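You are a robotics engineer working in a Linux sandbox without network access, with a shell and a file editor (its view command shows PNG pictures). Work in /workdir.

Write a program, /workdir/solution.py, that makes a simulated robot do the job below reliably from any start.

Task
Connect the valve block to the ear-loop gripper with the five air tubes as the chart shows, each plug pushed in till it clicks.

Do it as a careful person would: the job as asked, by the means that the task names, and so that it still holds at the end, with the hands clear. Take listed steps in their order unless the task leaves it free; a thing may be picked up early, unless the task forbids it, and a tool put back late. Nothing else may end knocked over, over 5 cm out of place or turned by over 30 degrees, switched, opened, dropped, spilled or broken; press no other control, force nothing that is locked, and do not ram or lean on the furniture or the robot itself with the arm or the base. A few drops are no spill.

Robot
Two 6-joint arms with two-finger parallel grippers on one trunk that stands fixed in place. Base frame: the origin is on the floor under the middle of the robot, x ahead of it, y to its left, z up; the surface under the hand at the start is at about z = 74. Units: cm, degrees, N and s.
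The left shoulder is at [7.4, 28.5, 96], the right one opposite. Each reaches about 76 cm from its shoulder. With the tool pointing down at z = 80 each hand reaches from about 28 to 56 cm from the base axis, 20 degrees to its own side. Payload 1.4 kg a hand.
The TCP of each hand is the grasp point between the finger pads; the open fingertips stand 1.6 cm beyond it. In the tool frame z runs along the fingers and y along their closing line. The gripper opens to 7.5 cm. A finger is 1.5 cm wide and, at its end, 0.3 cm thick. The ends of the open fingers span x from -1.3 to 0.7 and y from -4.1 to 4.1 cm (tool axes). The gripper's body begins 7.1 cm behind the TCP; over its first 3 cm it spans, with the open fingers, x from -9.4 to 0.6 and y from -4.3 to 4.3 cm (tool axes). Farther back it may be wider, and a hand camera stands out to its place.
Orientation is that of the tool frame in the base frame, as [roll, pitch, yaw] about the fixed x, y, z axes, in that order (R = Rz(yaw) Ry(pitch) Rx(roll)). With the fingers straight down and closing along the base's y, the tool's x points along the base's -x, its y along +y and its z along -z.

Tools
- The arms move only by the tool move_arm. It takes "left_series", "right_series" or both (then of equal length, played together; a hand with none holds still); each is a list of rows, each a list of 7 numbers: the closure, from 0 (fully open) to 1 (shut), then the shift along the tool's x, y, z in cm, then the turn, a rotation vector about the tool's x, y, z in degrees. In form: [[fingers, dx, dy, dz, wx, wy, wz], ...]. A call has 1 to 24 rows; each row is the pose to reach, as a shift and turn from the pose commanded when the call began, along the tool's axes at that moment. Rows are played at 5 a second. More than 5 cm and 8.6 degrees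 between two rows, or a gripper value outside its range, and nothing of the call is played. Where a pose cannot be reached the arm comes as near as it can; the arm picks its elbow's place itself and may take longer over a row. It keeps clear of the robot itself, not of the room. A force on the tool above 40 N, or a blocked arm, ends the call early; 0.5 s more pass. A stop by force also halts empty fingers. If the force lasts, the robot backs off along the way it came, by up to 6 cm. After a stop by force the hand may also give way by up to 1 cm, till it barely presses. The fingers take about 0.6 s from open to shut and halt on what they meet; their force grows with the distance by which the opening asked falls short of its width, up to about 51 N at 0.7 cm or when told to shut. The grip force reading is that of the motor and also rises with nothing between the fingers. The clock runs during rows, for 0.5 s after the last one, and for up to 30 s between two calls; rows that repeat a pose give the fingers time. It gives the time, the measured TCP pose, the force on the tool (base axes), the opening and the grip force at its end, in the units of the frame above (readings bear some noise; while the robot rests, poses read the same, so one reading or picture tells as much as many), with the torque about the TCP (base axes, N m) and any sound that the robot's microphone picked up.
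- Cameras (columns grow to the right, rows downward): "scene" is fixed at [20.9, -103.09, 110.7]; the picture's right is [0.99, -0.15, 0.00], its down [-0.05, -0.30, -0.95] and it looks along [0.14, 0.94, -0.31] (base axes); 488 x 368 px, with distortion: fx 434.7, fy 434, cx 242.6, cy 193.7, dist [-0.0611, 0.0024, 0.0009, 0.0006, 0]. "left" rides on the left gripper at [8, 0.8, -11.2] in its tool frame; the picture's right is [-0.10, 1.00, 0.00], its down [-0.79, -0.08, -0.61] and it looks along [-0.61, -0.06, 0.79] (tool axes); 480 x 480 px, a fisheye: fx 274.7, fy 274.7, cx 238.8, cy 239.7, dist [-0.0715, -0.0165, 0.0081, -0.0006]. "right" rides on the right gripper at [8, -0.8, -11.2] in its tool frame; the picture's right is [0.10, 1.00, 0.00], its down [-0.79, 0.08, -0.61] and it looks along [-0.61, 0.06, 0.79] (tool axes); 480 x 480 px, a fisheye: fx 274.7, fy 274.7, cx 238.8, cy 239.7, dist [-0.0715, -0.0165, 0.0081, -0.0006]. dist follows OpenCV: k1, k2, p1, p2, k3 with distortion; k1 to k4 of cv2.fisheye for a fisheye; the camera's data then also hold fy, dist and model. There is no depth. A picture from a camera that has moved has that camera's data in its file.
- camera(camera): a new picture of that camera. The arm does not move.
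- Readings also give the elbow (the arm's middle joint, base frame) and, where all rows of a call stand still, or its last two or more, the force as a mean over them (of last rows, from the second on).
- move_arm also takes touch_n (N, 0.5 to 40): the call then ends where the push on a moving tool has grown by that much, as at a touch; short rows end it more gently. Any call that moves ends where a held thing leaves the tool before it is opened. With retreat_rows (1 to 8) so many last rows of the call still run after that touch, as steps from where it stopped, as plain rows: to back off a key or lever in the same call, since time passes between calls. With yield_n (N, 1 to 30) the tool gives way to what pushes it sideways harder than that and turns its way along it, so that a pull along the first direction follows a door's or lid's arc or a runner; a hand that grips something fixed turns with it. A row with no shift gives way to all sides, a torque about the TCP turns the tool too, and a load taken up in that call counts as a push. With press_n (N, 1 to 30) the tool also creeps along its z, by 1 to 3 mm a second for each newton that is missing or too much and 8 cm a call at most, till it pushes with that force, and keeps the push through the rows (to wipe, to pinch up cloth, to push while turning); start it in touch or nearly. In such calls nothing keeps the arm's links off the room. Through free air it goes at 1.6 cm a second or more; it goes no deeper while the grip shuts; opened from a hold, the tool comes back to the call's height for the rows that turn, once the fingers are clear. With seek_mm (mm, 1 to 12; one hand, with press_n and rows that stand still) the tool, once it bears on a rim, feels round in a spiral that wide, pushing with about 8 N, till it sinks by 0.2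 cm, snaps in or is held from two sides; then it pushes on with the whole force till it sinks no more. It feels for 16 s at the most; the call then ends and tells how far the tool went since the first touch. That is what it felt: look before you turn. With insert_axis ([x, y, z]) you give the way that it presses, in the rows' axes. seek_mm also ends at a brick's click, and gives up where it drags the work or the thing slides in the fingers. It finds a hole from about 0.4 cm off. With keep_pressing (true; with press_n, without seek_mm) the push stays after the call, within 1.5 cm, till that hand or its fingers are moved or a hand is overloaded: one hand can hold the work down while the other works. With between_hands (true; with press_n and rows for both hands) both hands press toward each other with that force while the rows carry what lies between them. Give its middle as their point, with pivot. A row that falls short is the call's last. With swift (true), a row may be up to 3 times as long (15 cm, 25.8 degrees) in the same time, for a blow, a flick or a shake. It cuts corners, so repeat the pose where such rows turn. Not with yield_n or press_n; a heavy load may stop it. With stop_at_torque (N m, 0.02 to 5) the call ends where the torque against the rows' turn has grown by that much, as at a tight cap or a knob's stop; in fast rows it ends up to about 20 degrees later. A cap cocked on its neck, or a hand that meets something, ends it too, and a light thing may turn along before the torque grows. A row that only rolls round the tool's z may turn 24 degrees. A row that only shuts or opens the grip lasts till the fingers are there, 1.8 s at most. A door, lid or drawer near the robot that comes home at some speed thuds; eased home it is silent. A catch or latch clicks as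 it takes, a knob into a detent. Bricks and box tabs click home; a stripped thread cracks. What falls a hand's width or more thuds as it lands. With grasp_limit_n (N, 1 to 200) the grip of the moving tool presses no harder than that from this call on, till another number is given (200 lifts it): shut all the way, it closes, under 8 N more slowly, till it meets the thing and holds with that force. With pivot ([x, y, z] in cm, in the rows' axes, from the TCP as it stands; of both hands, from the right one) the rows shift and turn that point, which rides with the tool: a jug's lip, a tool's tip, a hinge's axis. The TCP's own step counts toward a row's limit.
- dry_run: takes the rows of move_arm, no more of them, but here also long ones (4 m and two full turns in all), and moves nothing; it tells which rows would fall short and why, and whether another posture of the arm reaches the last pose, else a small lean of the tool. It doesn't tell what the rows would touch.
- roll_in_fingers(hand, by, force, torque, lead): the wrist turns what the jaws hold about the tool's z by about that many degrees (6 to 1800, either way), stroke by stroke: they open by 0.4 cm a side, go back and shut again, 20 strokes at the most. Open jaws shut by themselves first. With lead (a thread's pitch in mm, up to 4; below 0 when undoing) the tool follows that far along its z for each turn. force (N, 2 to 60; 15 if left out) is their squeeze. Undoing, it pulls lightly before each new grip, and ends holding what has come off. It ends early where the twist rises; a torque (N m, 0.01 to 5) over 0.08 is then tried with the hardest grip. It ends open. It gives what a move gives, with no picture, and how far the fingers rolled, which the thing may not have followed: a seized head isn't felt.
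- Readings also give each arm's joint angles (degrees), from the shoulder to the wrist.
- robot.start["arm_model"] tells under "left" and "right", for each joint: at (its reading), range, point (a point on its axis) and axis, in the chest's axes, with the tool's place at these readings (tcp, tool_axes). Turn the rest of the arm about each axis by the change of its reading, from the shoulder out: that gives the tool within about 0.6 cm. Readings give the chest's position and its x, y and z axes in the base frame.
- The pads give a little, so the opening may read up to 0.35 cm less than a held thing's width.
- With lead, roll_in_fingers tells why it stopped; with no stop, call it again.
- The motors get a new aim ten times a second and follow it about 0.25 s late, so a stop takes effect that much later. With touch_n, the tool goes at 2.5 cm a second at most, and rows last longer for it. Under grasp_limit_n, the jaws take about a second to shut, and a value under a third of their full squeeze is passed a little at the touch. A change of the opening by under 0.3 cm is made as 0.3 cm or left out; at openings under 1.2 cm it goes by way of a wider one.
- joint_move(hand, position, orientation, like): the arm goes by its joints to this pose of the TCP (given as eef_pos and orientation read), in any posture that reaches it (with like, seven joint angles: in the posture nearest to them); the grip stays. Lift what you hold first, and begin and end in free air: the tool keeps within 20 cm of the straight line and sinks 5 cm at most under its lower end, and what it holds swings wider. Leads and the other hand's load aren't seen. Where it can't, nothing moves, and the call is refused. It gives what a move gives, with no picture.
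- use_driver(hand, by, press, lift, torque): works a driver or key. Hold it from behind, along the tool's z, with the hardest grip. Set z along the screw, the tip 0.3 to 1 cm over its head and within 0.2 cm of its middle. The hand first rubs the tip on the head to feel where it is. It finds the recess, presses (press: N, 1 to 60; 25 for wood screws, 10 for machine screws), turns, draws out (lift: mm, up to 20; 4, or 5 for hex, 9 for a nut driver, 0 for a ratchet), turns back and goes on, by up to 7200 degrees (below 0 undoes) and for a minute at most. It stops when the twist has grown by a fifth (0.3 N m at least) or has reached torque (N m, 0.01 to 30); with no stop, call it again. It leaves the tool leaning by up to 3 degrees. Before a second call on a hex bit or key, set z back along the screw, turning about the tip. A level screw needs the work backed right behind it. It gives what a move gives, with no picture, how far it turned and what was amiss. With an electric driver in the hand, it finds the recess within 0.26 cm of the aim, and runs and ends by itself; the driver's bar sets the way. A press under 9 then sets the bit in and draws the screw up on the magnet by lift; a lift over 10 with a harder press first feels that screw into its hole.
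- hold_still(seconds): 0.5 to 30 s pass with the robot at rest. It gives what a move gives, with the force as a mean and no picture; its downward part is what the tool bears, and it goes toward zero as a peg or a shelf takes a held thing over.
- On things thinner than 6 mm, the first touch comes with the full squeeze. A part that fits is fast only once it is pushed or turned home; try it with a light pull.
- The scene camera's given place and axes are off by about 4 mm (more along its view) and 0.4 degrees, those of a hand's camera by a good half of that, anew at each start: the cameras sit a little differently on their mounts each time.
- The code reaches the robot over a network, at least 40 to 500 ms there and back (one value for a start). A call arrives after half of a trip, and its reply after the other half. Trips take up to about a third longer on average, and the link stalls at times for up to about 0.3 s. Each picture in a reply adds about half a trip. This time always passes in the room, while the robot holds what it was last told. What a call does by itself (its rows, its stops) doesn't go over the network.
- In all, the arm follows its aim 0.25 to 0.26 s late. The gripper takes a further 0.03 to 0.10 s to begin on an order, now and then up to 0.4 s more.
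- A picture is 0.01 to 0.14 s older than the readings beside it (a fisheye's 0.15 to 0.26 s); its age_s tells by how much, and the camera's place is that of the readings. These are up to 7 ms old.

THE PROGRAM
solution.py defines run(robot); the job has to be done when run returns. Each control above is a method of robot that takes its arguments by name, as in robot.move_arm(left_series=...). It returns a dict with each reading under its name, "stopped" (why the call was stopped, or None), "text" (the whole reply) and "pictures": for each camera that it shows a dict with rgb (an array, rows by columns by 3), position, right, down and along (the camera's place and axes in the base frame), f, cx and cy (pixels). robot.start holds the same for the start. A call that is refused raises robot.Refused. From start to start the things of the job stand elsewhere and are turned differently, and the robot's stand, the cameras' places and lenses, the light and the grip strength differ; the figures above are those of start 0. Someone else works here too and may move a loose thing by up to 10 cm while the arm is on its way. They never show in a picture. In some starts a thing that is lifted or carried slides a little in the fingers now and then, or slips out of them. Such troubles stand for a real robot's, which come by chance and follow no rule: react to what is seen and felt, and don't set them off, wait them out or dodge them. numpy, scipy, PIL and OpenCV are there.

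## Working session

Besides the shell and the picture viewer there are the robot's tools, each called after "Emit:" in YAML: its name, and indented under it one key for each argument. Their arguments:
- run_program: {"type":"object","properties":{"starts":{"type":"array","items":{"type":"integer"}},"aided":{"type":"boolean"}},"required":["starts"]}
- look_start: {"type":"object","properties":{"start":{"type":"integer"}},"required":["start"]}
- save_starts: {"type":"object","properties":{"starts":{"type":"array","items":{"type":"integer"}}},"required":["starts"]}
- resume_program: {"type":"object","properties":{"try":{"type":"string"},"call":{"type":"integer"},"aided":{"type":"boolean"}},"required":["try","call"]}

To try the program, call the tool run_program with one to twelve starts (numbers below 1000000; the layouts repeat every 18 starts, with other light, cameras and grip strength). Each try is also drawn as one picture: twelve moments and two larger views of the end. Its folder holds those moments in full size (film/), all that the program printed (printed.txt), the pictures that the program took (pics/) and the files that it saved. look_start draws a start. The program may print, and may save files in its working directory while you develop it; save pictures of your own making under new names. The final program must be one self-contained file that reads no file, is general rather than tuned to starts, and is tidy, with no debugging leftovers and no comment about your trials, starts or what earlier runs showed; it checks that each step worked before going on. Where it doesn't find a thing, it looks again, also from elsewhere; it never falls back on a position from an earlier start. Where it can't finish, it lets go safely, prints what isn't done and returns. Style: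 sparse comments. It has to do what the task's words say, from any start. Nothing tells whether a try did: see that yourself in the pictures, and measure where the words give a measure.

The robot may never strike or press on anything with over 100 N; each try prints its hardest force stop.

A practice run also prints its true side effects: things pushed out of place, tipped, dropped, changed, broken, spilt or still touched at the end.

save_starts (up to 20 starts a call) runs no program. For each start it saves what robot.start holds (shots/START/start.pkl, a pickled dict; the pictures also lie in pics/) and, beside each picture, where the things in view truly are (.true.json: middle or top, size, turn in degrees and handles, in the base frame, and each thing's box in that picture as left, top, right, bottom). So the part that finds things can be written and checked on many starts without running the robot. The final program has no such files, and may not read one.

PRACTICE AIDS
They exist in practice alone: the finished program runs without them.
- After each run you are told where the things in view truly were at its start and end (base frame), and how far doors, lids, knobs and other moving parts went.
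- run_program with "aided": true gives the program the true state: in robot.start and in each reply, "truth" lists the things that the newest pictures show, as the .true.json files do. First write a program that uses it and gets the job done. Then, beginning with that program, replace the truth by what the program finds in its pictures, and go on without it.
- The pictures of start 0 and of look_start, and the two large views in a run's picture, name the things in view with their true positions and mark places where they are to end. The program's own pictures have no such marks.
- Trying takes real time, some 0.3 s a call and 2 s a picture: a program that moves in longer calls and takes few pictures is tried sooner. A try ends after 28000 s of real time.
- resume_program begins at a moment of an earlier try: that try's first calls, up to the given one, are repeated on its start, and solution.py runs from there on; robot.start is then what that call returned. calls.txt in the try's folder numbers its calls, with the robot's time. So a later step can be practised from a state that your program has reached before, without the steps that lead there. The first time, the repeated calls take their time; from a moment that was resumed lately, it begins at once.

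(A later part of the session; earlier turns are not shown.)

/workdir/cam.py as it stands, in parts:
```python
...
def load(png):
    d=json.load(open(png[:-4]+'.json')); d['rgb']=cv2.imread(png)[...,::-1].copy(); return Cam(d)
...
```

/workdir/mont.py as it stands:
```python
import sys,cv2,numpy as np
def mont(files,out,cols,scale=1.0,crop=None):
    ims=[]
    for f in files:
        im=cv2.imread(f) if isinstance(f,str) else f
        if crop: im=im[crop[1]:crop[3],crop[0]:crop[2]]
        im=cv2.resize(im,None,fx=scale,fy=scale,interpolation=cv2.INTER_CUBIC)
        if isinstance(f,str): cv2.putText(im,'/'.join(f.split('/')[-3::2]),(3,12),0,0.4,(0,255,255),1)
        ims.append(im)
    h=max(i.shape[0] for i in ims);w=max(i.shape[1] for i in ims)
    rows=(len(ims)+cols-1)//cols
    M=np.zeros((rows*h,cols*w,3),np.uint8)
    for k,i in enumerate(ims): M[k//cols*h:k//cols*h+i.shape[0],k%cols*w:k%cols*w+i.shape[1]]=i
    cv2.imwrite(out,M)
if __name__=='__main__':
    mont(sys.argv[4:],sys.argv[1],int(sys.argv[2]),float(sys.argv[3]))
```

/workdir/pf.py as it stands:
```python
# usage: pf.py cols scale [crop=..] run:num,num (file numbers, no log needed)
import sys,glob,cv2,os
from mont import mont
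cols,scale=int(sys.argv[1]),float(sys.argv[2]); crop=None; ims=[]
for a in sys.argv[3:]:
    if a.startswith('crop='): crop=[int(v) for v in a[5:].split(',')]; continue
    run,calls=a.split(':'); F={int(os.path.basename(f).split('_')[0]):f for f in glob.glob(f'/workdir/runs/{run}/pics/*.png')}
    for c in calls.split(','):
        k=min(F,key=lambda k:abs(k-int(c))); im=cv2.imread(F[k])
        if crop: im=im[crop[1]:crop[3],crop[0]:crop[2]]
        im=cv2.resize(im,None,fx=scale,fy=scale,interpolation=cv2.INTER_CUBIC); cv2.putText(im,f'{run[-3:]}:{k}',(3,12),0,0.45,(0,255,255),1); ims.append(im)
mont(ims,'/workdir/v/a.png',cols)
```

```bash
cd /workdir && cut -c1-170 runs/037_start304/log.txt; rm -rf src_037 && cp -r src src_037 && python3 build.py final && awk 'length>120' solution.py | wc -l && grep -c DBG solution.py; python3 -c "import solution; print('ok')" && cp solution.py final_037.py && diff final_031.py final_037.py
```

```text
[374]    held [0.18 0.05] 0.93
[376]    tip [-1.05 -0.38  5.27] held [ 0.17 -0.01] 0.86 w 1.25 m 17 true [43.0, -23.5, 85.5] -120.0 10
[376]    held [ 0.17 -0.01] 0.86
[378]    tip [0.52 0.18 1.22] held [0.17 0.01] 0.87 w 1.25 m 16 true [44.5, -22.9, 81.4] -120.0 10
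[379]    aim 0.2 0.1
[380]    tip [ 0.27 -0.02 -0.1 ] held [0.18 0.03] 0.84 w 1.25 m 16 true [44.2, -23.1, 80.1] -120.0 10
[383]    tip [0.38 0.07 0.59] held [0.17 0.01] 0.87 w 1.25 m 16 true [44.4, -23.0, 80.8] -119.0 11
[384]    aim 0.6 0.06
[385]    tip [ 0.74 -0.01 -0.21] held [0.17 0.03] 0.84 w 1.25 m 16 true [44.7, -23.1, 80.0] -120.0 11
[388]    tip [ 0.62 -0.06  0.53] held [0.16 0.05] 0.85 w 1.25 m 16 true [44.6, -23.1, 80.7] -119.0 11
[389]    aim 0.85 0.06
[390]    tip [ 0.93 -0.02 -0.39] held [0.18 0.05] 0.82 w 1.25 m 16 true [44.9, -23.1, 79.8] -120.0 11
[390]    misfit 0.73 expected 0.2 usual -0.0
[390]    seat 35.0
[391]    push 15 of 17 [-0.45 -0.1   0.13]
[392]    push 17 of 17 [-0.64 -0.14 -0.04]
[394]    tip [ 0.93 -0.02 -0.66] held [0.17 0.04] 0.8 w 1.25 m 16 true [44.8, -23.1, 79.5] -120.0 11
[394]    seat 28.0
[395]    push 15 of 17 [-0.59 -0.07  0.02]
[396]    push 17 of 17 [-0.8  -0.04 -0.46]
[398]    tip [ 0.96 -0.02 -0.83] held [0.12 0.05] 0.79 w 1.25 m 8 true [44.6, -23.1, 79.2] -120.0 4
[398]    regrip 60 0.8277018712788552
[401]    tip [-0.14  0.15  2.92] held [ 1.21 -0.2 ] 0.83 w 2.64 m 18 true [44.6, -23.1, 79.3] -121.0 2
[403]    tip [0.34 0.32 2.21] held [ 0.95 -0.36] 0.86 w 2.64 m 18 true [44.6, -23.1, 79.3] -121.0 2
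[405]    tip [0.13 0.06 1.81] held [ 0.5  -0.12] 0.86 w 2.64 m 18 true [44.6, -23.1, 79.3] -121.0 2
[407]    tip [0.12 0.04 1.82] held [ 0.51 -0.06] 0.86 w 1.22 m 18 true [44.6, -23.1, 79.3] -121.0 2
[407]    seat 60
[408]    !! None ['heard: snap']
[408]    push 15 of 28 [-0.39  0.04 -0.05]
[409]    push 20 of 28 [-0.67  0.1  -0.24]
[411]    tip [-0.04 -0.02 -1.4 ] held [0.63 0.01] 0.83 w 1.22 m 17 true [44.6, -23.1, 78.7] -121.0 2
[414]    rises {'red': 0.16} ['[44.5, -23.1, 78.7] -121.0 2']
[414] SUM seated 6 t=579.4 real=951
87273 6434
0
0
ok
1315c1315
<             # A tip that misses slides a little way on; one that has sunk a little is on the mouth's chamfer.
---
>             # A tip that misses slides a little way on; one that has sunk a little is on the chamfer, beside the mouth.
1317c1317,1318
<             odds *= 0.4 + near if tip[2] < -0.11 else 1.05 - near
---
>             under = np.exp(-(np.hypot(places - tip[0] + 0.15, tip[1]) / 0.25) ** 2)
>             odds *= (0.4 + near) * (1 - 0.95 * under) if tip[2] < -0.11 else 1.05 - near
1327c1328
<         """Press harder and harder till the plug clicks, and then pull lightly."""
---
>         """Press harder and harder till the plug clicks, one step more to take it right home, and pull lightly."""
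1329c1330
<         aims = [home]
---
>         aims, since_click = [home], 0
1333,1334c1334,1335
<                 aims = []
<                 if self.clicked:
---
>                 aims, since_click = [], since_click + self.clicked
>                 if since_click == 2:
```

Emit:
run_program:
  starts: [312,313,314,315,316,317,318,319,320,321,322,323]

```text
start 312: the program ran to its end; ended at 605 s after 432 calls; force stops 0; side effects: none; picture: runs/038_start312/film.png
truly, at the start (base frame, cm): blue air tube middle [35.3, 4.1, 74.4]; blue plug middle [38.3, 32.0, 74.7], turned -15.0 degrees; blue plug middle [33.7, -24.1, 74.7], turned -6.0 degrees; red air tube middle [42.1, -3.0, 74.3]; red plug middle [42.1, 25.8, 74.7], turned 0.0 degrees; red plug middle [42.1, -31.8, 74.7], turned 0.0 degrees; yellow air tube middle [34.2, 10.2, 74.5]; yellow plug middle [36.2, 38.0, 74.7], turned -20.0 degrees; yellow plug middle [35.8, -18.0, 74.7], turned -7.0 degrees; green air tube middle [46.5, -1.8, 74.3]; green plug middle [46.0, 27.0, 74.7], turned 1.0 degrees; green plug middle [47.0, -30.6, 74.7], turned 1.0 degrees; black air tube middle [38.6, -11.1, 74.3]; black plug middle [38.4, 17.7, 74.7], turned 0.0 degrees; black plug middle [38.8, -39.9, 74.7], turned 0.0 degrees
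truly, at the end (base frame, cm): blue air tube middle [49.8, -1.2, 79.4]; blue plug middle [54.5, 18.9, 78.7], turned 21.0 degrees; blue plug middle [54.5, -12.3, 78.7], turned 122.0 degrees; red air tube middle [51.7, -0.9, 79.1]; red plug middle [54.5, 14.7, 78.7], turned 26.0 degrees; red plug middle [54.5, -8.1, 78.7], turned 142.0 degrees; yellow air tube middle [50.6, -5.9, 79.9]; yellow plug middle [54.5, 10.5, 78.7], turned 45.0 degrees; yellow plug middle [54.5, -20.7, 78.7], turned -97.0 degrees; green air tube middle [52.4, -10.0, 81.4]; green plug middle [54.5, 6.3, 78.7], turned 29.0 degrees; green plug middle [54.5, -24.9, 78.7], turned 151.0 degrees; black air tube middle [57.3, -13.8, 81.4]; black plug middle [54.5, 2.1, 78.7], turned 29.0 degrees; black plug middle [54.5, -16.5, 78.7], turned 161.0 degrees

start 313: the program ran to its end; ended at 485 s after 345 calls; force stops 0; side effects: none; picture: runs/038_start313/film.png
truly, at the start (base frame, cm): blue air tube middle [32.0, -21.2, 74.3]; blue plug middle [29.8, 7.5, 74.7], turned 4.0 degrees; blue plug middle [33.9, -49.9, 74.7], turned 4.0 degrees; red air tube middle [44.2, -6.0, 74.4]; red plug middle [44.1, 22.7, 74.7], turned -2.0 degrees; red plug middle [42.8, -34.6, 74.7], turned -4.0 degrees; yellow air tube middle [24.4, -5.5, 74.3]; yellow plug middle [23.7, 23.3, 74.7], turned 1.0 degrees; yellow plug middle [25.0, -34.3, 74.7], turned 1.0 degrees; green air tube middle [42.2, -11.6, 74.3]; green plug middle [47.2, 16.3, 74.7], turned -14.0 degrees; green plug middle [40.7, -40.1, 74.7], turned -8.0 degrees; black air tube middle [36.0, -3.7, 74.3]; black plug middle [39.6, 24.9, 74.7], turned -7.0 degrees; black plug middle [30.6, -31.8, 74.7], turned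 -23.0 degrees; tube chart middle [71.2, -15.7, 87.3], turned -93.0 degrees
truly, at the end (base frame, cm): blue air tube middle [46.6, -9.4, 80.2]; blue plug middle [49.5, 8.9, 78.7], turned 28.0 degrees; blue plug middle [49.5, -22.3, 78.7], turned 117.0 degrees; red air tube middle [46.9, -11.5, 79.5]; red plug middle [49.5, 4.7, 78.7], turned 29.0 degrees; red plug middle [49.5, -18.0, 78.9], turned 149.0 degrees; yellow air tube middle [45.0, -14.5, 80.5]; yellow plug middle [49.5, 0.5, 78.7], turned 29.0 degrees; yellow plug middle [49.5, -30.7, 78.7], turned 162.0 degrees; green air tube middle [47.4, -18.5, 80.7]; green plug middle [49.5, -3.7, 78.7], turned 31.0 degrees; green plug middle [49.5, -34.9, 78.7], turned -144.0 degrees; black air tube middle [48.9, -17.8, 81.8]; black plug middle [49.5, -7.9, 78.7], turned 29.0 degrees; black plug middle [49.5, -26.5, 78.7], turned -149.0 degrees; tube chart middle [71.2, -15.7, 87.3], turned -93.0 degrees

start 314: the program ran to its end; ended at 696 s after 471 calls; force stops 0; side effects: none; picture: runs/038_start314/film.png
truly, at the start (base frame, cm): blue air tube middle [31.5, 6.7, 74.3]; blue plug middle [31.1, 35.4, 74.7], turned 2.0 degrees; blue plug middle [30.1, -22.0, 74.7], turned -6.0 degrees; red air tube middle [45.9, -12.4, 74.4]; red plug middle [41.4, 16.0, 74.7], turned 1.0 degrees; red plug middle [51.4, -40.6, 74.7], turned 10.0 degrees; yellow air tube middle [27.4, -4.2, 74.3]; yellow plug middle [28.3, 24.6, 74.7], turned -2.0 degrees; yellow plug middle [26.6, -33.0, 74.7], turned -2.0 degrees; green air tube middle [44.2, -3.3, 74.3]; green plug middle [46.6, 25.1, 74.7], turned 3.0 degrees; green plug middle [41.6, -31.9, 74.7], turned -7.0 degrees; black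 air tube middle [36.1, -3.9, 74.3]; black plug middle [39.7, 24.7, 74.7], turned -7.0 degrees; black plug middle [32.3, -32.5, 74.7], turned -9.0 degrees
truly, at the end (base frame, cm): blue air tube middle [49.8, 4.0, 80.4]; blue plug middle [54.5, 18.9, 78.7], turned 29.0 degrees; blue plug middle [54.5, -12.3, 78.7], turned 151.0 degrees; red air tube middle [51.9, -0.9, 79.3]; red plug middle [54.5, 14.7, 78.7], turned 24.0 degrees; red plug middle [54.5, -8.1, 78.7], turned 179.0 degrees; yellow air tube middle [51.8, -5.0, 81.0]; yellow plug middle [54.5, 10.5, 78.7], turned 29.0 degrees; yellow plug middle [54.5, -20.7, 78.7], turned -179.0 degrees; green air tube middle [52.0, -9.3, 81.4]; green plug middle [54.5, 6.3, 78.7], turned 30.0 degrees; green plug middle [54.5, -24.9, 78.7], turned -178.0 degrees; black air tube middle [57.1, -12.9, 81.8]; black plug middle [54.5, 2.1, 78.7], turned 29.0 degrees; black plug middle [54.5, -16.5, 78.7], turned -180.0 degrees
Trying again: the blue plug sits badly in the fingers

start 315: the program ran to its end; ended at 2294 s after 1338 calls; force stops 4, the hardest at 67 N; side effects: none; picture: runs/038_start315/film.png
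truly, at the start (base frame, cm): blue air tube middle [25.6, -4.1, 74.3]; blue plug middle [28.5, 24.6, 74.7], turned -6.0 degrees; blue plug middle [22.7, -32.7, 74.7], turned -6.0 degrees; red air tube middle [32.4, -10.0, 74.3]; red plug middle [32.8, 18.8, 74.7], turned -1.0 degrees; red plug middle [32.0, -38.8, 74.7], turned -1.0 degrees; yellow air tube middle [19.3, -12.5, 74.3]; yellow plug middle [18.2, 16.3, 74.7], turned 2.0 degrees; yellow plug middle [20.4, -41.3, 74.7], turned 2.0 degrees; green air tube middle [37.6, -8.7, 74.3]; green plug middle [39.1, 20.0, 74.7], turned -3.0 degrees; green plug middle [36.1, -37.5, 74.7], turned -3.0 degrees; black air tube middle [33.6, -22.0, 74.3]; black plug middle [33.9, 6.8, 74.7], turned -1.0 degrees; black plug middle [33.4, -50.8, 74.7], turned -1.0 degrees; tube chart middle [65.5, -11.7, 87.3], turned -92.0 degrees
truly, at the end (base frame, cm): blue air tube middle [41.9, -7.0, 80.8]; blue plug middle [44.5, 8.9, 78.7], turned 29.0 degrees; blue plug middle [44.5, -22.3, 78.7], turned 144.0 degrees; red air tube middle [40.3, -8.0, 79.2]; red plug middle [44.5, 4.7, 78.7], turned 28.0 degrees; red plug middle [44.5, -18.1, 78.7], turned 153.0 degrees; yellow air tube middle [40.7, -14.0, 81.4]; yellow plug middle [44.5, 0.5, 78.7], turned 29.0 degrees; yellow plug middle [44.5, -30.7, 78.7], turned 60.0 degrees; green air tube middle [43.3, -19.0, 81.3]; green plug middle [44.5, -3.7, 78.7], turned 32.0 degrees; green plug middle [44.5, -34.9, 78.7], turned -165.0 degrees; black air tube middle [47.5, -22.2, 81.1]; black plug middle [44.5, -7.9, 78.7], turned 27.0 degrees; black plug middle [44.5, -26.5, 78.7], turned -179.0 degrees; tube chart middle [65.5, -11.7, 87.3], turned -92.0 degrees
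Trying again: a move was stopped: stopped in row 1 (right hand): the force on the tool passed its limit at 67 N (the readings are from after the stop); the commanded pose is now the measured one
Trying again: a move was stopped: the robot is in its own way
Trying again: a move was stopped: stopped in row 1 (right hand): the force on the tool passed its limit at 50 N (the readings are from after the stop); the commanded pose is now the measured one
Trying again: a move was stopped: the robot is in its own way
Trying again: a move was stopped: the robot is in its own way
Trying again: a move was stopped: stopped in row 1 (right hand): the force on the tool passed its limit at 55 N (the readings are from after the stop); the commanded pose is now the measured one
Trying again: a move was stopped: the robot is in its own way
Trying again: a move was stopped: the robot is in its own way
Trying again: a move was stopped: the robot is in its own way
Trying again: a move was stopped: stopped in row 1 (right hand): the force on the tool passed its limit at 55 N (the readings are from after the stop); the commanded pose is now the measured one

start 316: the program ran to its end; ended at 815 s after 513 calls; force stops 0; side effects: none; picture: runs/038_start316/film.png
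truly, at the start (base frame, cm): blue air tube middle [29.5, -15.0, 74.3]; blue plug middle [29.0, 13.8, 74.7], turned 2.0 degrees; blue plug middle [28.8, -43.7, 74.7], turned 0.0 degrees; red air tube middle [39.6, -1.5, 74.3]; red plug middle [42.6, 27.1, 74.7], turned -6.0 degrees; red plug middle [36.7, -30.1, 74.7], turned -2.0 degrees; yellow air tube middle [27.6, -16.8, 74.5]; yellow plug middle [25.3, 11.9, 74.7], turned 0.0 degrees; yellow plug middle [31.7, -45.3, 74.7], turned -172.0 degrees; green air tube middle [34.9, 4.3, 74.3]; green plug middle [28.8, 32.3, 74.7], turned 11.0 degrees; green plug middle [39.9, -23.9, 74.7], turned 9.0 degrees; black air tube middle [36.3, -4.4, 74.4]; black plug middle [38.3, 23.4, 74.7], turned 16.0 degrees; black plug middle [33.4, -32.6, 74.7], turned 7.0 degrees; tube chart middle [74.6, -16.4, 87.3], turned -84.0 degrees
truly, at the end (base frame, cm): blue air tube middle [46.9, -2.3, 80.8]; blue plug middle [49.5, 13.9, 78.7], turned 31.0 degrees; blue plug middle [49.5, -17.3, 78.7], turned 60.0 degrees; red air tube middle [48.5, -3.0, 79.2]; red plug middle [49.5, 9.7, 78.7], turned 29.0 degrees; red plug middle [49.5, -13.1, 78.7], turned 180.0 degrees; yellow air tube middle [44.7, -8.0, 81.6]; yellow plug middle [49.5, 5.5, 78.7], turned 88.0 degrees; yellow plug middle [49.5, -25.7, 78.7], turned -61.0 degrees; green air tube middle [46.1, -10.4, 79.2]; green plug middle [49.5, 1.3, 78.7], turned 30.0 degrees; green plug middle [49.5, -29.9, 78.7], turned -120.0 degrees; black air tube middle [45.6, -7.0, 81.0]; black plug middle [49.5, -2.9, 78.7], turned 29.0 degrees; black plug middle [49.5, -21.5, 78.7], turned -92.0 degrees

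start 317: the program ran to its end; ended at 506 s after 389 calls; force stops 0; side effects: none; picture: runs/038_start317/film.png
truly, at the start (base frame, cm): blue air tube middle [24.2, -6.8, 74.3]; blue plug middle [24.3, 22.0, 74.7], turned 0.0 degrees; blue plug middle [24.0, -35.6, 74.7], turned 0.0 degrees; red air tube middle [36.1, -17.7, 74.4]; red plug middle [33.8, 9.2, 74.7], turned -25.0 degrees; red plug middle [41.2, -45.2, 74.7], turned 4.0 degrees; yellow air tube middle [18.7, -0.6, 74.3]; yellow plug middle [17.8, 28.2, 74.7], turned 2.0 degrees; yellow plug middle [19.5, -29.4, 74.7], turned 2.0 degrees; green air tube middle [36.6, -1.3, 74.3]; green plug middle [36.6, 27.3, 74.7], turned -2.0 degrees; green plug middle [35.8, -29.4, 74.7], turned 12.0 degrees; black air tube middle [30.6, -13.7, 74.3]; black plug middle [28.4, 15.0, 74.7], turned 4.0 degrees; black plug middle [32.7, -42.4, 74.7], turned 4.0 degrees; tube chart middle [66.1, 0.1, 87.3], turned -84.0 degrees
truly, at the end (base frame, cm): blue air tube middle [41.0, -1.2, 80.5]; blue plug middle [44.5, 13.9, 78.7], turned 29.0 degrees; blue plug middle [44.5, -17.3, 78.7], turned 152.0 degrees; red air tube middle [41.9, -6.3, 79.3]; red plug middle [44.5, 9.7, 78.7], turned 32.0 degrees; red plug middle [44.5, -13.1, 78.8], turned 178.0 degrees; yellow air tube middle [41.0, -9.0, 80.7]; yellow plug middle [44.5, 5.5, 78.7], turned 30.0 degrees; yellow plug middle [44.5, -25.7, 78.7], turned -158.0 degrees; green air tube middle [44.0, -12.2, 82.8]; green plug middle [44.5, 1.3, 78.7], turned 29.0 degrees; green plug middle [44.5, -29.9, 78.8], turned -149.0 degrees; black air tube middle [41.4, -14.3, 79.4]; black plug middle [44.5, -2.9, 78.7], turned 30.0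 degrees; black plug middle [44.5, -21.5, 78.7], turned -156.0 degrees; tube chart middle [66.1, 0.1, 87.3], turned -84.0 degrees
Trying again: the fingers do not get round the yellow plug

start 318: the program ran to its end; ended at 655 s after 406 calls; force stops 0; side effects: none; picture: runs/038_start318/film.png
truly, at the start (base frame, cm): blue air tube middle [23.3, -4.8, 74.3]; blue plug middle [23.7, 24.0, 74.7], turned 0.0 degrees; blue plug middle [23.0, -33.5, 74.7], turned -1.0 degrees; red air tube middle [28.9, 5.4, 74.3]; red plug middle [27.5, 34.1, 74.7], turned 3.0 degrees; red plug middle [30.6, -23.4, 74.7], turned 3.0 degrees; yellow air tube middle [18.1, 1.9, 74.3]; yellow plug middle [19.5, 30.7, 74.7], turned -3.0 degrees; yellow plug middle [16.8, -26.8, 74.7], turned -3.0 degrees; green air tube middle [34.1, 1.5, 74.3]; green plug middle [31.7, 30.2, 74.7], turned 5.0 degrees; green plug middle [36.5, -27.2, 74.7], turned 5.0 degrees; black air tube middle [31.5, -12.2, 74.4]; black plug middle [22.5, 14.7, 74.7], turned 26.0 degrees; black plug middle [36.4, -40.5, 74.7], turned 9.0 degrees; tube chart middle [68.2, 0.1, 87.3], turned -100.0 degrees
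truly, at the end (base frame, cm): blue air tube middle [40.9, 1.7, 79.5]; blue plug middle [44.5, 18.9, 78.7], turned 29.0 degrees; blue plug middle [44.5, -12.3, 78.7], turned 152.0 degrees; red air tube middle [43.3, -0.5, 80.7]; red plug middle [44.5, 14.7, 78.7], turned 37.0 degrees; red plug middle [44.5, -8.1, 78.7], turned 140.0 degrees; yellow air tube middle [43.5, -7.8, 81.9]; yellow plug middle [44.5, 10.5, 78.7], turned 29.0 degrees; yellow plug middle [44.5, -20.7, 78.7], turned -179.0 degrees; green air tube middle [42.6, -9.0, 80.7]; green plug middle [44.5, 6.3, 78.7], turned 29.0 degrees; green plug middle [44.5, -24.9, 78.7], turned -120.0 degrees; black air tube middle [53.3, -10.1, 84.4]; black plug middle [44.5, 2.1, 78.7], turned 34.0 degrees; black plug middle [44.5, -16.5, 78.7], turned 179.0 degrees; tube chart middle [68.2, 0.1, 87.3], turned -100.0 degrees

start 319: the program ran to its end; ended at 455 s after 342 calls; force stops 0; side effects: none; picture: runs/038_start319/film.png
truly, at the start (base frame, cm): blue air tube middle [25.0, 6.5, 74.3]; blue plug middle [22.5, 35.1, 74.7], turned 4.0 degrees; blue plug middle [32.4, -20.6, 74.7], turned 33.0 degrees; red air tube middle [37.4, 3.7, 74.3]; red plug middle [38.1, 32.5, 74.7], turned -1.0 degrees; red plug middle [36.7, -25.1, 74.7], turned -1.0 degrees; yellow air tube middle [26.4, -5.2, 74.3]; yellow plug middle [25.7, 23.5, 74.7], turned 1.0 degrees; yellow plug middle [27.0, -34.0, 74.7], turned 2.0 degrees; green air tube middle [41.0, -6.2, 74.3]; green plug middle [39.3, 22.6, 74.7], turned 3.0 degrees; green plug middle [42.7, -34.9, 74.7], turned 3.0 degrees; black air tube middle [32.5, -4.2, 74.3]; black plug middle [30.3, 24.6, 74.7], turned 4.0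 degrees; black plug middle [34.8, -32.9, 74.7], turned 3.0 degrees
truly, at the end (base frame, cm): blue air tube middle [46.8, 1.0, 80.0]; blue plug middle [49.5, 18.9, 78.7], turned 29.0 degrees; blue plug middle [49.5, -12.3, 78.7], turned 161.0 degrees; red air tube middle [47.1, 0.1, 80.8]; red plug middle [49.5, 14.7, 78.7], turned 30.0 degrees; red plug middle [49.5, -8.1, 78.7], turned 179.0 degrees; yellow air tube middle [46.7, -6.5, 80.1]; yellow plug middle [49.5, 10.5, 78.7], turned 28.0 degrees; yellow plug middle [49.5, -20.7, 78.7], turned 179.0 degrees; green air tube middle [48.3, -10.8, 82.1]; green plug middle [49.5, 6.3, 78.7], turned 29.0 degrees; green plug middle [49.5, -24.9, 78.7], turned 120.0 degrees; black air tube middle [45.9, -8.3, 80.1]; black plug middle [49.5, 2.1, 78.7], turned 30.0 degrees; black plug middle [49.5, -16.5, 78.7], turned -180.0 degrees

start 320: the program ran to its end; ended at 488 s after 353 calls; force stops 0; side effects: none; picture: runs/038_start320/film.png
truly, at the start (base frame, cm): blue air tube middle [40.6, 8.7, 74.3]; blue plug middle [40.0, 36.4, 74.7], turned 12.0 degrees; blue plug middle [34.1, -18.3, 74.7], turned -3.0 degrees; red air tube middle [34.3, -4.6, 74.5]; red plug middle [37.4, 22.9, 74.7], turned -18.0 degrees; red plug middle [37.2, -32.6, 74.7], turned 0.0 degrees; yellow air tube middle [23.3, -2.4, 74.3]; yellow plug middle [24.3, 26.4, 74.7], turned -2.0 degrees; yellow plug middle [22.3, -31.2, 74.7], turned -2.0 degrees; green air tube middle [37.1, 5.0, 74.3]; green plug middle [32.4, 33.2, 74.7], turned 6.0 degrees; green plug middle [41.8, -23.2, 74.7], turned 9.0 degrees; black air tube middle [31.9, -3.4, 74.3]; black plug middle [31.4, 25.3, 74.7], turned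 1.0 degrees; black plug middle [32.5, -32.2, 74.7], turned 1.0 degrees; tube chart middle [71.9, 6.5, 87.3], turned -80.0 degrees
truly, at the end (base frame, cm): blue air tube middle [48.7, 2.2, 80.3]; blue plug middle [49.5, 18.9, 78.7], turned 30.0 degrees; blue plug middle [49.5, -12.3, 78.9], turned 161.0 degrees; red air tube middle [50.9, 0.1, 79.7]; red plug middle [49.5, 14.7, 78.7], turned 24.0 degrees; red plug middle [49.5, -8.1, 78.7], turned 152.0 degrees; yellow air tube middle [46.1, -4.6, 80.6]; yellow plug middle [49.5, 10.5, 78.7], turned 29.0 degrees; yellow plug middle [49.5, -20.7, 78.7], turned 146.0 degrees; green air tube middle [45.5, -5.9, 81.0]; green plug middle [49.5, 6.3, 78.7], turned 27.0 degrees; green plug middle [49.5, -24.9, 78.7], turned 33.0 degrees; black air tube middle [47.5, -10.4, 80.2]; black plug middle [49.5, 2.1, 78.7], turned 28.0 degrees; black plug middle [49.5, -16.5, 78.7], turned -156.0 degrees; tube chart middle [71.9, 6.5, 87.3], turned -80.0 degrees

start 321: the program ran to its end; ended at 509 s after 359 calls; force stops 0; side effects: none; picture: runs/038_start321/film.png
truly, at the start (base frame, cm): blue air tube middle [34.4, -20.6, 74.3]; blue plug middle [32.7, 8.1, 74.7], turned 3.0 degrees; blue plug middle [36.1, -49.4, 74.7], turned 3.0 degrees; red air tube middle [46.0, -7.0, 74.5]; red plug middle [47.8, 21.6, 74.7], turned 3.0 degrees; red plug middle [40.3, -35.1, 74.7], turned 166.0 degrees; yellow air tube middle [29.4, -13.5, 74.3]; yellow plug middle [29.8, 15.3, 74.7], turned -1.0 degrees; yellow plug middle [29.1, -42.3, 74.7], turned -1.0 degrees; green air tube middle [49.0, -13.2, 74.4]; green plug middle [43.9, 14.5, 74.7], turned 22.0 degrees; green plug middle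 [50.0, -41.8, 74.7], turned 6.0 degrees; black air tube middle [43.3, -19.4, 74.3]; black plug middle [37.8, 8.5, 74.7], turned 9.0 degrees; black plug middle [48.0, -47.4, 74.7], turned 3.0 degrees
truly, at the end (base frame, cm): blue air tube middle [49.6, -5.9, 80.2]; blue plug middle [54.5, 8.9, 78.7], turned 31.0 degrees; blue plug middle [54.5, -22.3, 78.7], turned -121.0 degrees; red air tube middle [47.6, -5.2, 81.4]; red plug middle [54.5, 4.7, 78.7], turned 28.0 degrees; red plug middle [54.5, -18.1, 78.7], turned 121.0 degrees; yellow air tube middle [49.2, -14.5, 80.2]; yellow plug middle [54.5, 0.5, 78.7], turned 27.0 degrees; yellow plug middle [54.5, -30.7, 78.7], turned 91.0 degrees; green air tube middle [50.0, -17.5, 80.5]; green plug middle [54.5, -3.7, 78.7], turned 29.0 degrees; green plug middle [54.5, -34.9, 78.7], turned 31.0 degrees; black air tube middle [50.6, -15.6, 81.7]; black plug middle [54.5, -7.9, 78.7], turned 28.0 degrees; black plug middle [54.5, -26.5, 78.7], turned 61.0 degrees

start 322: the program ran to its end; ended at 625 s after 428 calls; force stops 0; side effects: none; picture: runs/038_start322/film.png
truly, at the start (base frame, cm): blue air tube middle [23.6, -10.5, 74.4]; blue plug middle [24.4, 17.9, 74.7], turned 4.0 degrees; blue plug middle [20.7, -38.5, 74.7], turned 9.0 degrees; red air tube middle [31.5, -20.0, 74.3]; red plug middle [31.5, 8.8, 74.7], turned 0.0 degrees; red plug middle [31.5, -48.8, 74.7], turned 0.0 degrees; yellow air tube middle [24.2, -28.1, 74.3]; yellow plug middle [19.3, 0.1, 74.7], turned 5.0 degrees; yellow plug middle [29.3, -56.2, 74.7], turned 2.0 degrees; green air tube middle [38.2, -12.2, 74.3]; green plug middle [38.3, 16.6, 74.7], turned 0.0 degrees; green plug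 middle [38.2, -41.0, 74.7], turned 0.0 degrees; black air tube middle [26.4, -21.4, 74.4]; black plug middle [26.9, 7.3, 74.7], turned -1.0 degrees; black plug middle [25.3, -49.9, 74.7], turned 7.0 degrees; tube chart middle [65.6, -16.3, 87.3], turned -88.0 degrees
truly, at the end (base frame, cm): blue air tube middle [41.6, -13.9, 79.8]; blue plug middle [44.5, 3.9, 78.7], turned -39.0 degrees; blue plug middle [44.5, -27.3, 78.7], turned -139.0 degrees; red air tube middle [42.5, -15.4, 80.3]; red plug middle [44.5, -0.3, 78.7], turned 28.0 degrees; red plug middle [44.5, -23.1, 78.8], turned 120.0 degrees; yellow air tube middle [40.4, -19.5, 80.5]; yellow plug middle [44.5, -4.5, 78.7], turned 41.0 degrees; yellow plug middle [44.5, -35.7, 78.7], turned 147.0 degrees; green air tube middle [41.5, -23.3, 81.0]; green plug middle [44.5, -8.7, 78.7], turned 30.0 degrees; green plug middle [44.5, -39.9, 78.7], turned -149.0 degrees; black air tube middle [41.6, -23.7, 81.0]; black plug middle [44.5, -12.9, 78.7], turned 60.0 degrees; black plug middle [44.5, -31.5, 78.7], turned -180.0 degrees; tube chart middle [65.6, -16.3, 87.3], turned -88.0 degrees

start 323: the program ran to its end; ended at 676 s after 384 calls; force stops 0; side effects: none; picture: runs/038_start323/film.png
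truly, at the start (base frame, cm): blue air tube middle [33.0, -9.5, 74.3]; blue plug middle [35.5, 19.2, 74.7], turned -5.0 degrees; blue plug middle [30.2, -38.2, 74.7], turned -5.0 degrees; red air tube middle [39.0, 7.9, 74.3]; red plug middle [39.0, 36.7, 74.7], turned 0.0 degrees; red plug middle [37.8, -20.8, 74.7], turned -6.0 degrees; yellow air tube middle [32.7, -12.7, 74.4]; yellow plug middle [29.9, 14.9, 74.7], turned -15.0 degrees; yellow plug middle [36.0, -40.5, 74.7], turned -1.0 degrees; green air tube middle [47.6, -8.1, 74.3]; green plug middle [47.4, 20.7, 74.7], turned 0.0 degrees; green plug middle [47.8, -36.9, 74.7], turned 0.0 degrees; black air tube middle [40.2, 0.9, 74.3]; black plug middle [40.8, 29.7, 74.7], turned -1.0 degrees; black plug middle [39.6, -27.9, 74.7], turned -3.0 degrees
truly, at the end (base frame, cm): blue air tube middle [49.6, 2.3, 80.3]; blue plug middle [54.5, 18.9, 78.7], turned 29.0 degrees; blue plug middle [54.5, -12.3, 78.7], turned -180.0 degrees; red air tube middle [48.9, 4.0, 81.1]; red plug middle [54.5, 14.7, 78.7], turned 29.0 degrees; red plug middle [54.5, -8.1, 78.7], turned 150.0 degrees; yellow air tube middle [50.7, -4.7, 80.5]; yellow plug middle [54.5, 10.5, 78.7], turned 29.0 degrees; yellow plug middle [54.5, -20.7, 78.7], turned 150.0 degrees; green air tube middle [51.6, -9.2, 81.1]; green plug middle [54.5, 6.3, 78.7], turned 34.0 degrees; green plug middle [54.5, -24.9, 78.7], turned 120.0 degrees; black air tube middle [63.8, -8.5, 83.9]; black plug middle [54.5, 2.1, 78.7], turned 60.0 degrees; black plug middle [54.5, -16.5, 78.7], turned 151.0 degrees
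```

View /workdir/runs/038_start315/film.png

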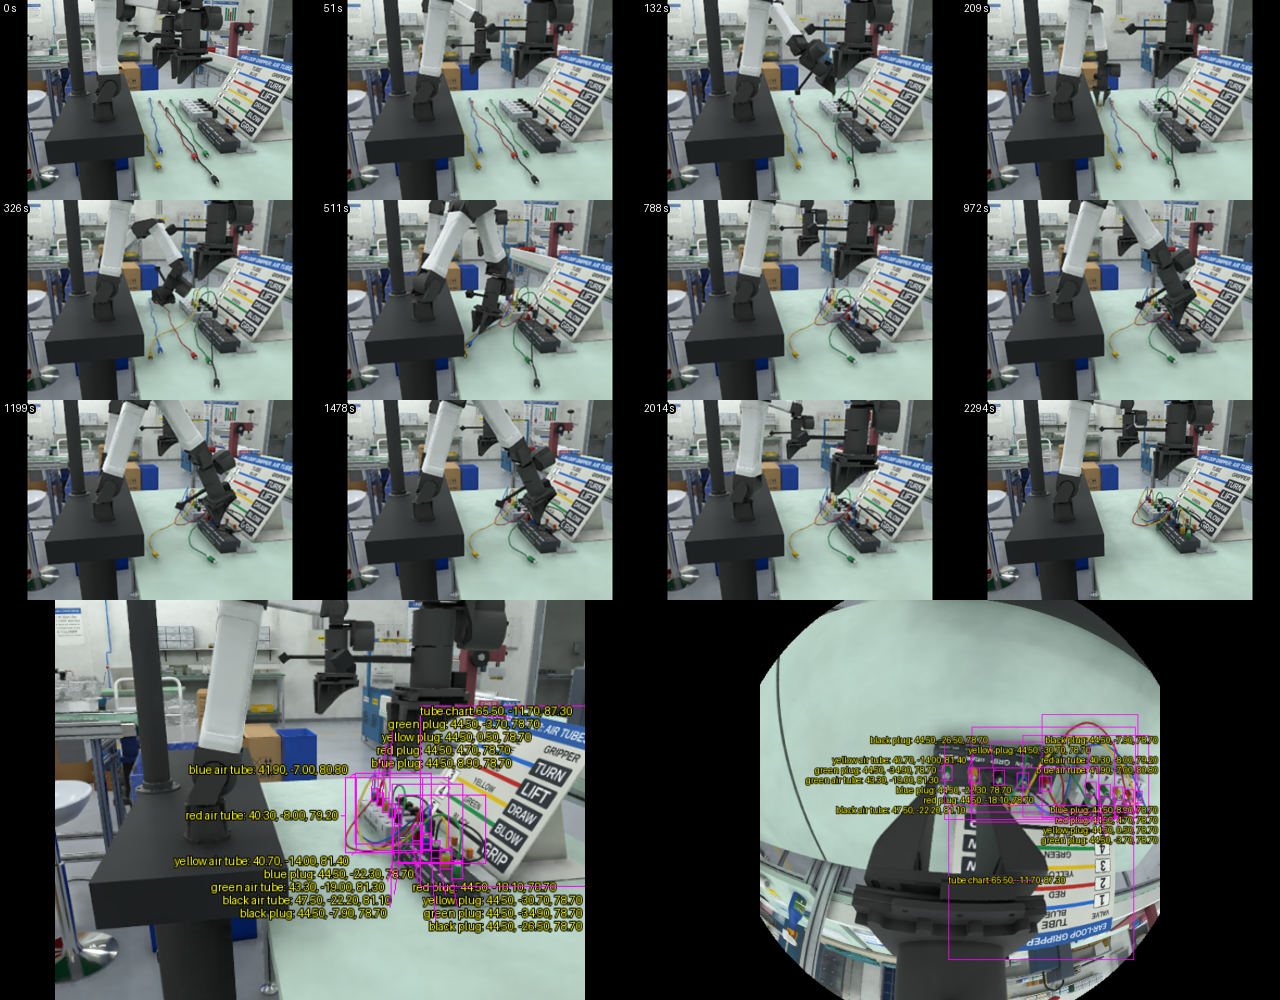

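```bash
cd /workdir && grep -v "move_arm$\|camera$" runs/038_start315/calls.txt | head; python3 - <<'E'
import json,glob,os
F=sorted(glob.glob('runs/038_start315/pics/*.json'),key=lambda f:int(os.path.basename(f).split('_')[0]))
for f in F:
    j=json.load(open(f)); b=os.path.basename(f); k=int(b.split('_')[0])
    if 'scene' not in b and k<760: print(f"{k}{b.split('_')[1][0]}",*[round(v) for v in j['position']],end=' | ')
E
```

```text
0l 19 1 108 | 0r 21 -27 108 | 2l 29 6 101 | 3r 29 -24 100 | 6l 25 0 88 | 7r 26 -28 88 | 9l 27 9 94 | 10r 28 -37 94 | 13l 24 23 105 | 14l 24 23 105 | 15r 23 -35 105 | 16r 23 -35 105 | 19l 25 23 110 | 20r 26 -35 110 | 23l 32 2 96 | 25l 34 13 94 | 28l 33 18 94 | 30l 33 18 89 | 33l 33 18 87 | 45l 25 23 110 | 46r 26 -35 110 | 49l 32 2 95 | 52l 33 4 91 | 54l 33 4 90 | 58l 32 1 95 | 61l 28 -8 87 | 63l 29 -9 83 | 66l 29 -9 82 | 72l 29 -9 81 | 76l 23 -10 90 | 81l 25 23 110 | 82r 26 -35 111 | 85l 38 16 95 | 88l 39 18 91 | 90l 38 17 90 | 94l 37 15 96 | 97l 28 -4 87 | 99l 29 -5 83 | 102l 29 -5 82 | 105l 29 -5 83 | 108l 29 -5 82 | 114l 29 -5 81 | 118l 29 -5 79 | 122l 23 -5 87 | 127l 25 23 110 | 128r 26 -35 110 | 130l 19 17 95 | 137l 25 23 110 | 138r 26 -35 111 | 141l 20 14 95 | 143l 20 12 90 | 146l 19 11 88 | 148l 19 11 88 | 159l 25 23 110 | 160r 26 -35 111 | 163l 24 20 95 | 165l 24 23 91 | 167l 24 22 89 | 171l 24 20 95 | 173l 28 0 87 | 175l 29 0 83 | 178l 29 -1 81 | 182l 29 0 81 | 185l 23 -1 89 | 190l 25 23 110 | 191r 26 -35 110 | 193l 30 26 94 | 195l 28 8 95 | 198l 28 9 90 | 200l 28 9 89 | 212l 25 23 110 | 213r 26 -35 110 | 215l 32 15 95 | 217l 31 17 91 | 220l 31 17 89 | 223l 32 14 95 | 225l 28 4 87 | 227l 29 4 83 | 230l 29 4 81 | 234l 29 4 81 | 237l 30 4 88 | 239l 31 4 87 | 242l 31 4 87 | 247l 31 4 87 | 250l 25 4 95 | 255l 25 23 110 | 256r 26 -35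 110 | 258l 28 20 95 | 260l 29 22 91 | 262l 28 22 90 | 265l 28 20 96 | 268l 28 9 86 | 270l 29 9 82 | 272l 29 8 81 | 276l 29 8 80 | 279l 24 7 89 | 284l 25 23 110 | 285r 26 -35 111 | 287r 33 -35 95 | 289r 32 -38 91 | 291r 32 -38 89 | 294r 33 -35 95 | 297r 29 -20 86 | 299r 30 -19 82 | 301r 30 -19 81 | 305r 30 -19 80 | 308r 24 -19 88 | 313l 25 23 110 | 314r 26 -35 110 | 316r 22 -35 95 | 318r 27 -27 95 | 320r 25 -27 91 | 322r 25 -28 89 | 333l 25 23 110 | 334r 26 -35 110 | 336r 20 -35 96 | 342l 25 23 110 | 343r 26 -35 111 | 346r 22 -31 95 | 348r 23 -27 95 | 350r 22 -28 90 | 352r 22 -28 89 | 362l 25 23 110 | 363r 26 -35 111 | 366r 28 -28 95 | 368r 27 -30 91 | 370r 27 -30 89 | 373r 28 -28 95 | 375r 28 -24 86 | 377r 30 -23 82 | 379r 30 -23 81 | 383r 30 -24 80 | 386r 25 -24 88 | 390l 25 23 110 | 391r 26 -35 110 | 393r 36 -49 95 | 395r 35 -52 91 | 397r 35 -52 89 | 400r 36 -49 95 | 403r 28 -28 86 | 405r 30 -28 82 | 407r 30 -27 81 | 410r 30 -28 80 | 413r 31 -28 88 | 415r 31 -28 87 | 417r 31 -28 87 | 424r 32 -28 87 | 427r 26 -28 94 | 429r 26 -24 95 | 431r 26 -32 96 | 432r 26 -32 96 | 435r 31 -28 88 | 437r 31 -28 87 | 439r 31 -28 87 | 442r 32 -28 90 | 444r 30 -28 92 | 447r 31 -28 89 | 449r 32 -28 88 | 452r 31 -28 89 | 454r 31 -28 87 | 460r 31 -28 87 | 466r 32 -28 88 | 473r 31 -28 85 | 479r 33 -28 89 | 484r 30 -28 84 | 492l 25 23 110 | 493r 26 -35 111 | 495l 28 16 102 | 496r 29 -28 103 | 498l 21 32 108 | 499r 22 -44 108 | 501l 29 31 103 | 502r 29 -43 102 | 504l 20 15 108 | 505r 21 -27 108 | 508r 24 -28 88 | 509r 24 -28 88 | 512r 31 -28 88 | 514r 31 -28 86 | 516r 31 -28 86 | 519r 31 -28 89 | 522r 30 -28 92 | 524r 31 -28 88 | 526r 31 -28 87 | 532r 31 -28 86 | 538r 32 -28 87 | 544r 31 -28 85 | 551r 33 -28 89 | 556r 30 -28 83 | 568l 25 23 110 | 569r 26 -35 111 | 571l 28 16 102 | 572r 29 -28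 102 | 574l 21 32 108 | 575r 22 -44 109 | 578l 29 31 103 | 579r 29 -43 103 | 581l 20 15 108 | 582r 21 -27 109 | 585r 23 -28 88 | 586r 23 -28 88 | 589r 31 -27 88 | 591r 31 -28 87 | 593r 31 -28 87 | 596r 31 -28 90 | 598r 30 -28 92 | 600r 31 -28 89 | 602r 31 -28 87 | 605r 31 -28 89 | 608r 31 -28 87 | 614r 31 -28 86 | 620r 32 -28 88 | 626r 31 -28 85 | 631r 33 -28 89 | 637r 30 -28 84 | 644l 25 23 110 | 645r 26 -35 110 | 647l 28 16 103 | 648r 29 -28 103 | 650l 21 32 108 | 651r 22 -44 109 | 653l 28 31 103 | 654r 29 -43 102 | 656l 20 15 108 | 657r 21 -27 109 | 660r 23 -28 88 | 662r 23 -24 89 | 664r 23 -32 89 | 665r 23 -32 89 | 668r 31 -28 88 | 670r 31 -28 87 | 672r 31 -28 87 | 675r 31 -28 90 | 678r 30 -28 92 | 680r 31 -28 88 | 682r 31 -28 87 | 688r 31 -28 86 | 694r 32 -28 88 | 700r 30 -28 85 | 705r 33 -28 89 | 711r 29 -28 83 | 723l 25 23 110 | 724r 26 -35 110 | 726l 28 16 102 | 727r 29 -28 102 | 729l 21 32 108 | 730r 22 -44 109 | 732l 29 31 103 | 733r 29 -43 102 | 735l 20 15 108 | 736r 21 -27 109 | 739r 23 -28 88 | 741r 23 -24 89 | 743r 23 -32 89 | 744r 23 -32 89 | 747r 32 -28 88 | 749r 31 -28 87 | 752r 31 -28 87 | 755r 31 -28 90 | 757r 30 -28 92 | 759r 31 -28 88 | 
```

```bash
cd /workdir && python3 pf.py 5 1.2 crop=80,40,400,340 038_start315:400,403,407,410,413,417,424,427,429,431,435,439,442,444,449,454,460,466,473,479,484,508,509,585,660
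```

```text
(no output)
```

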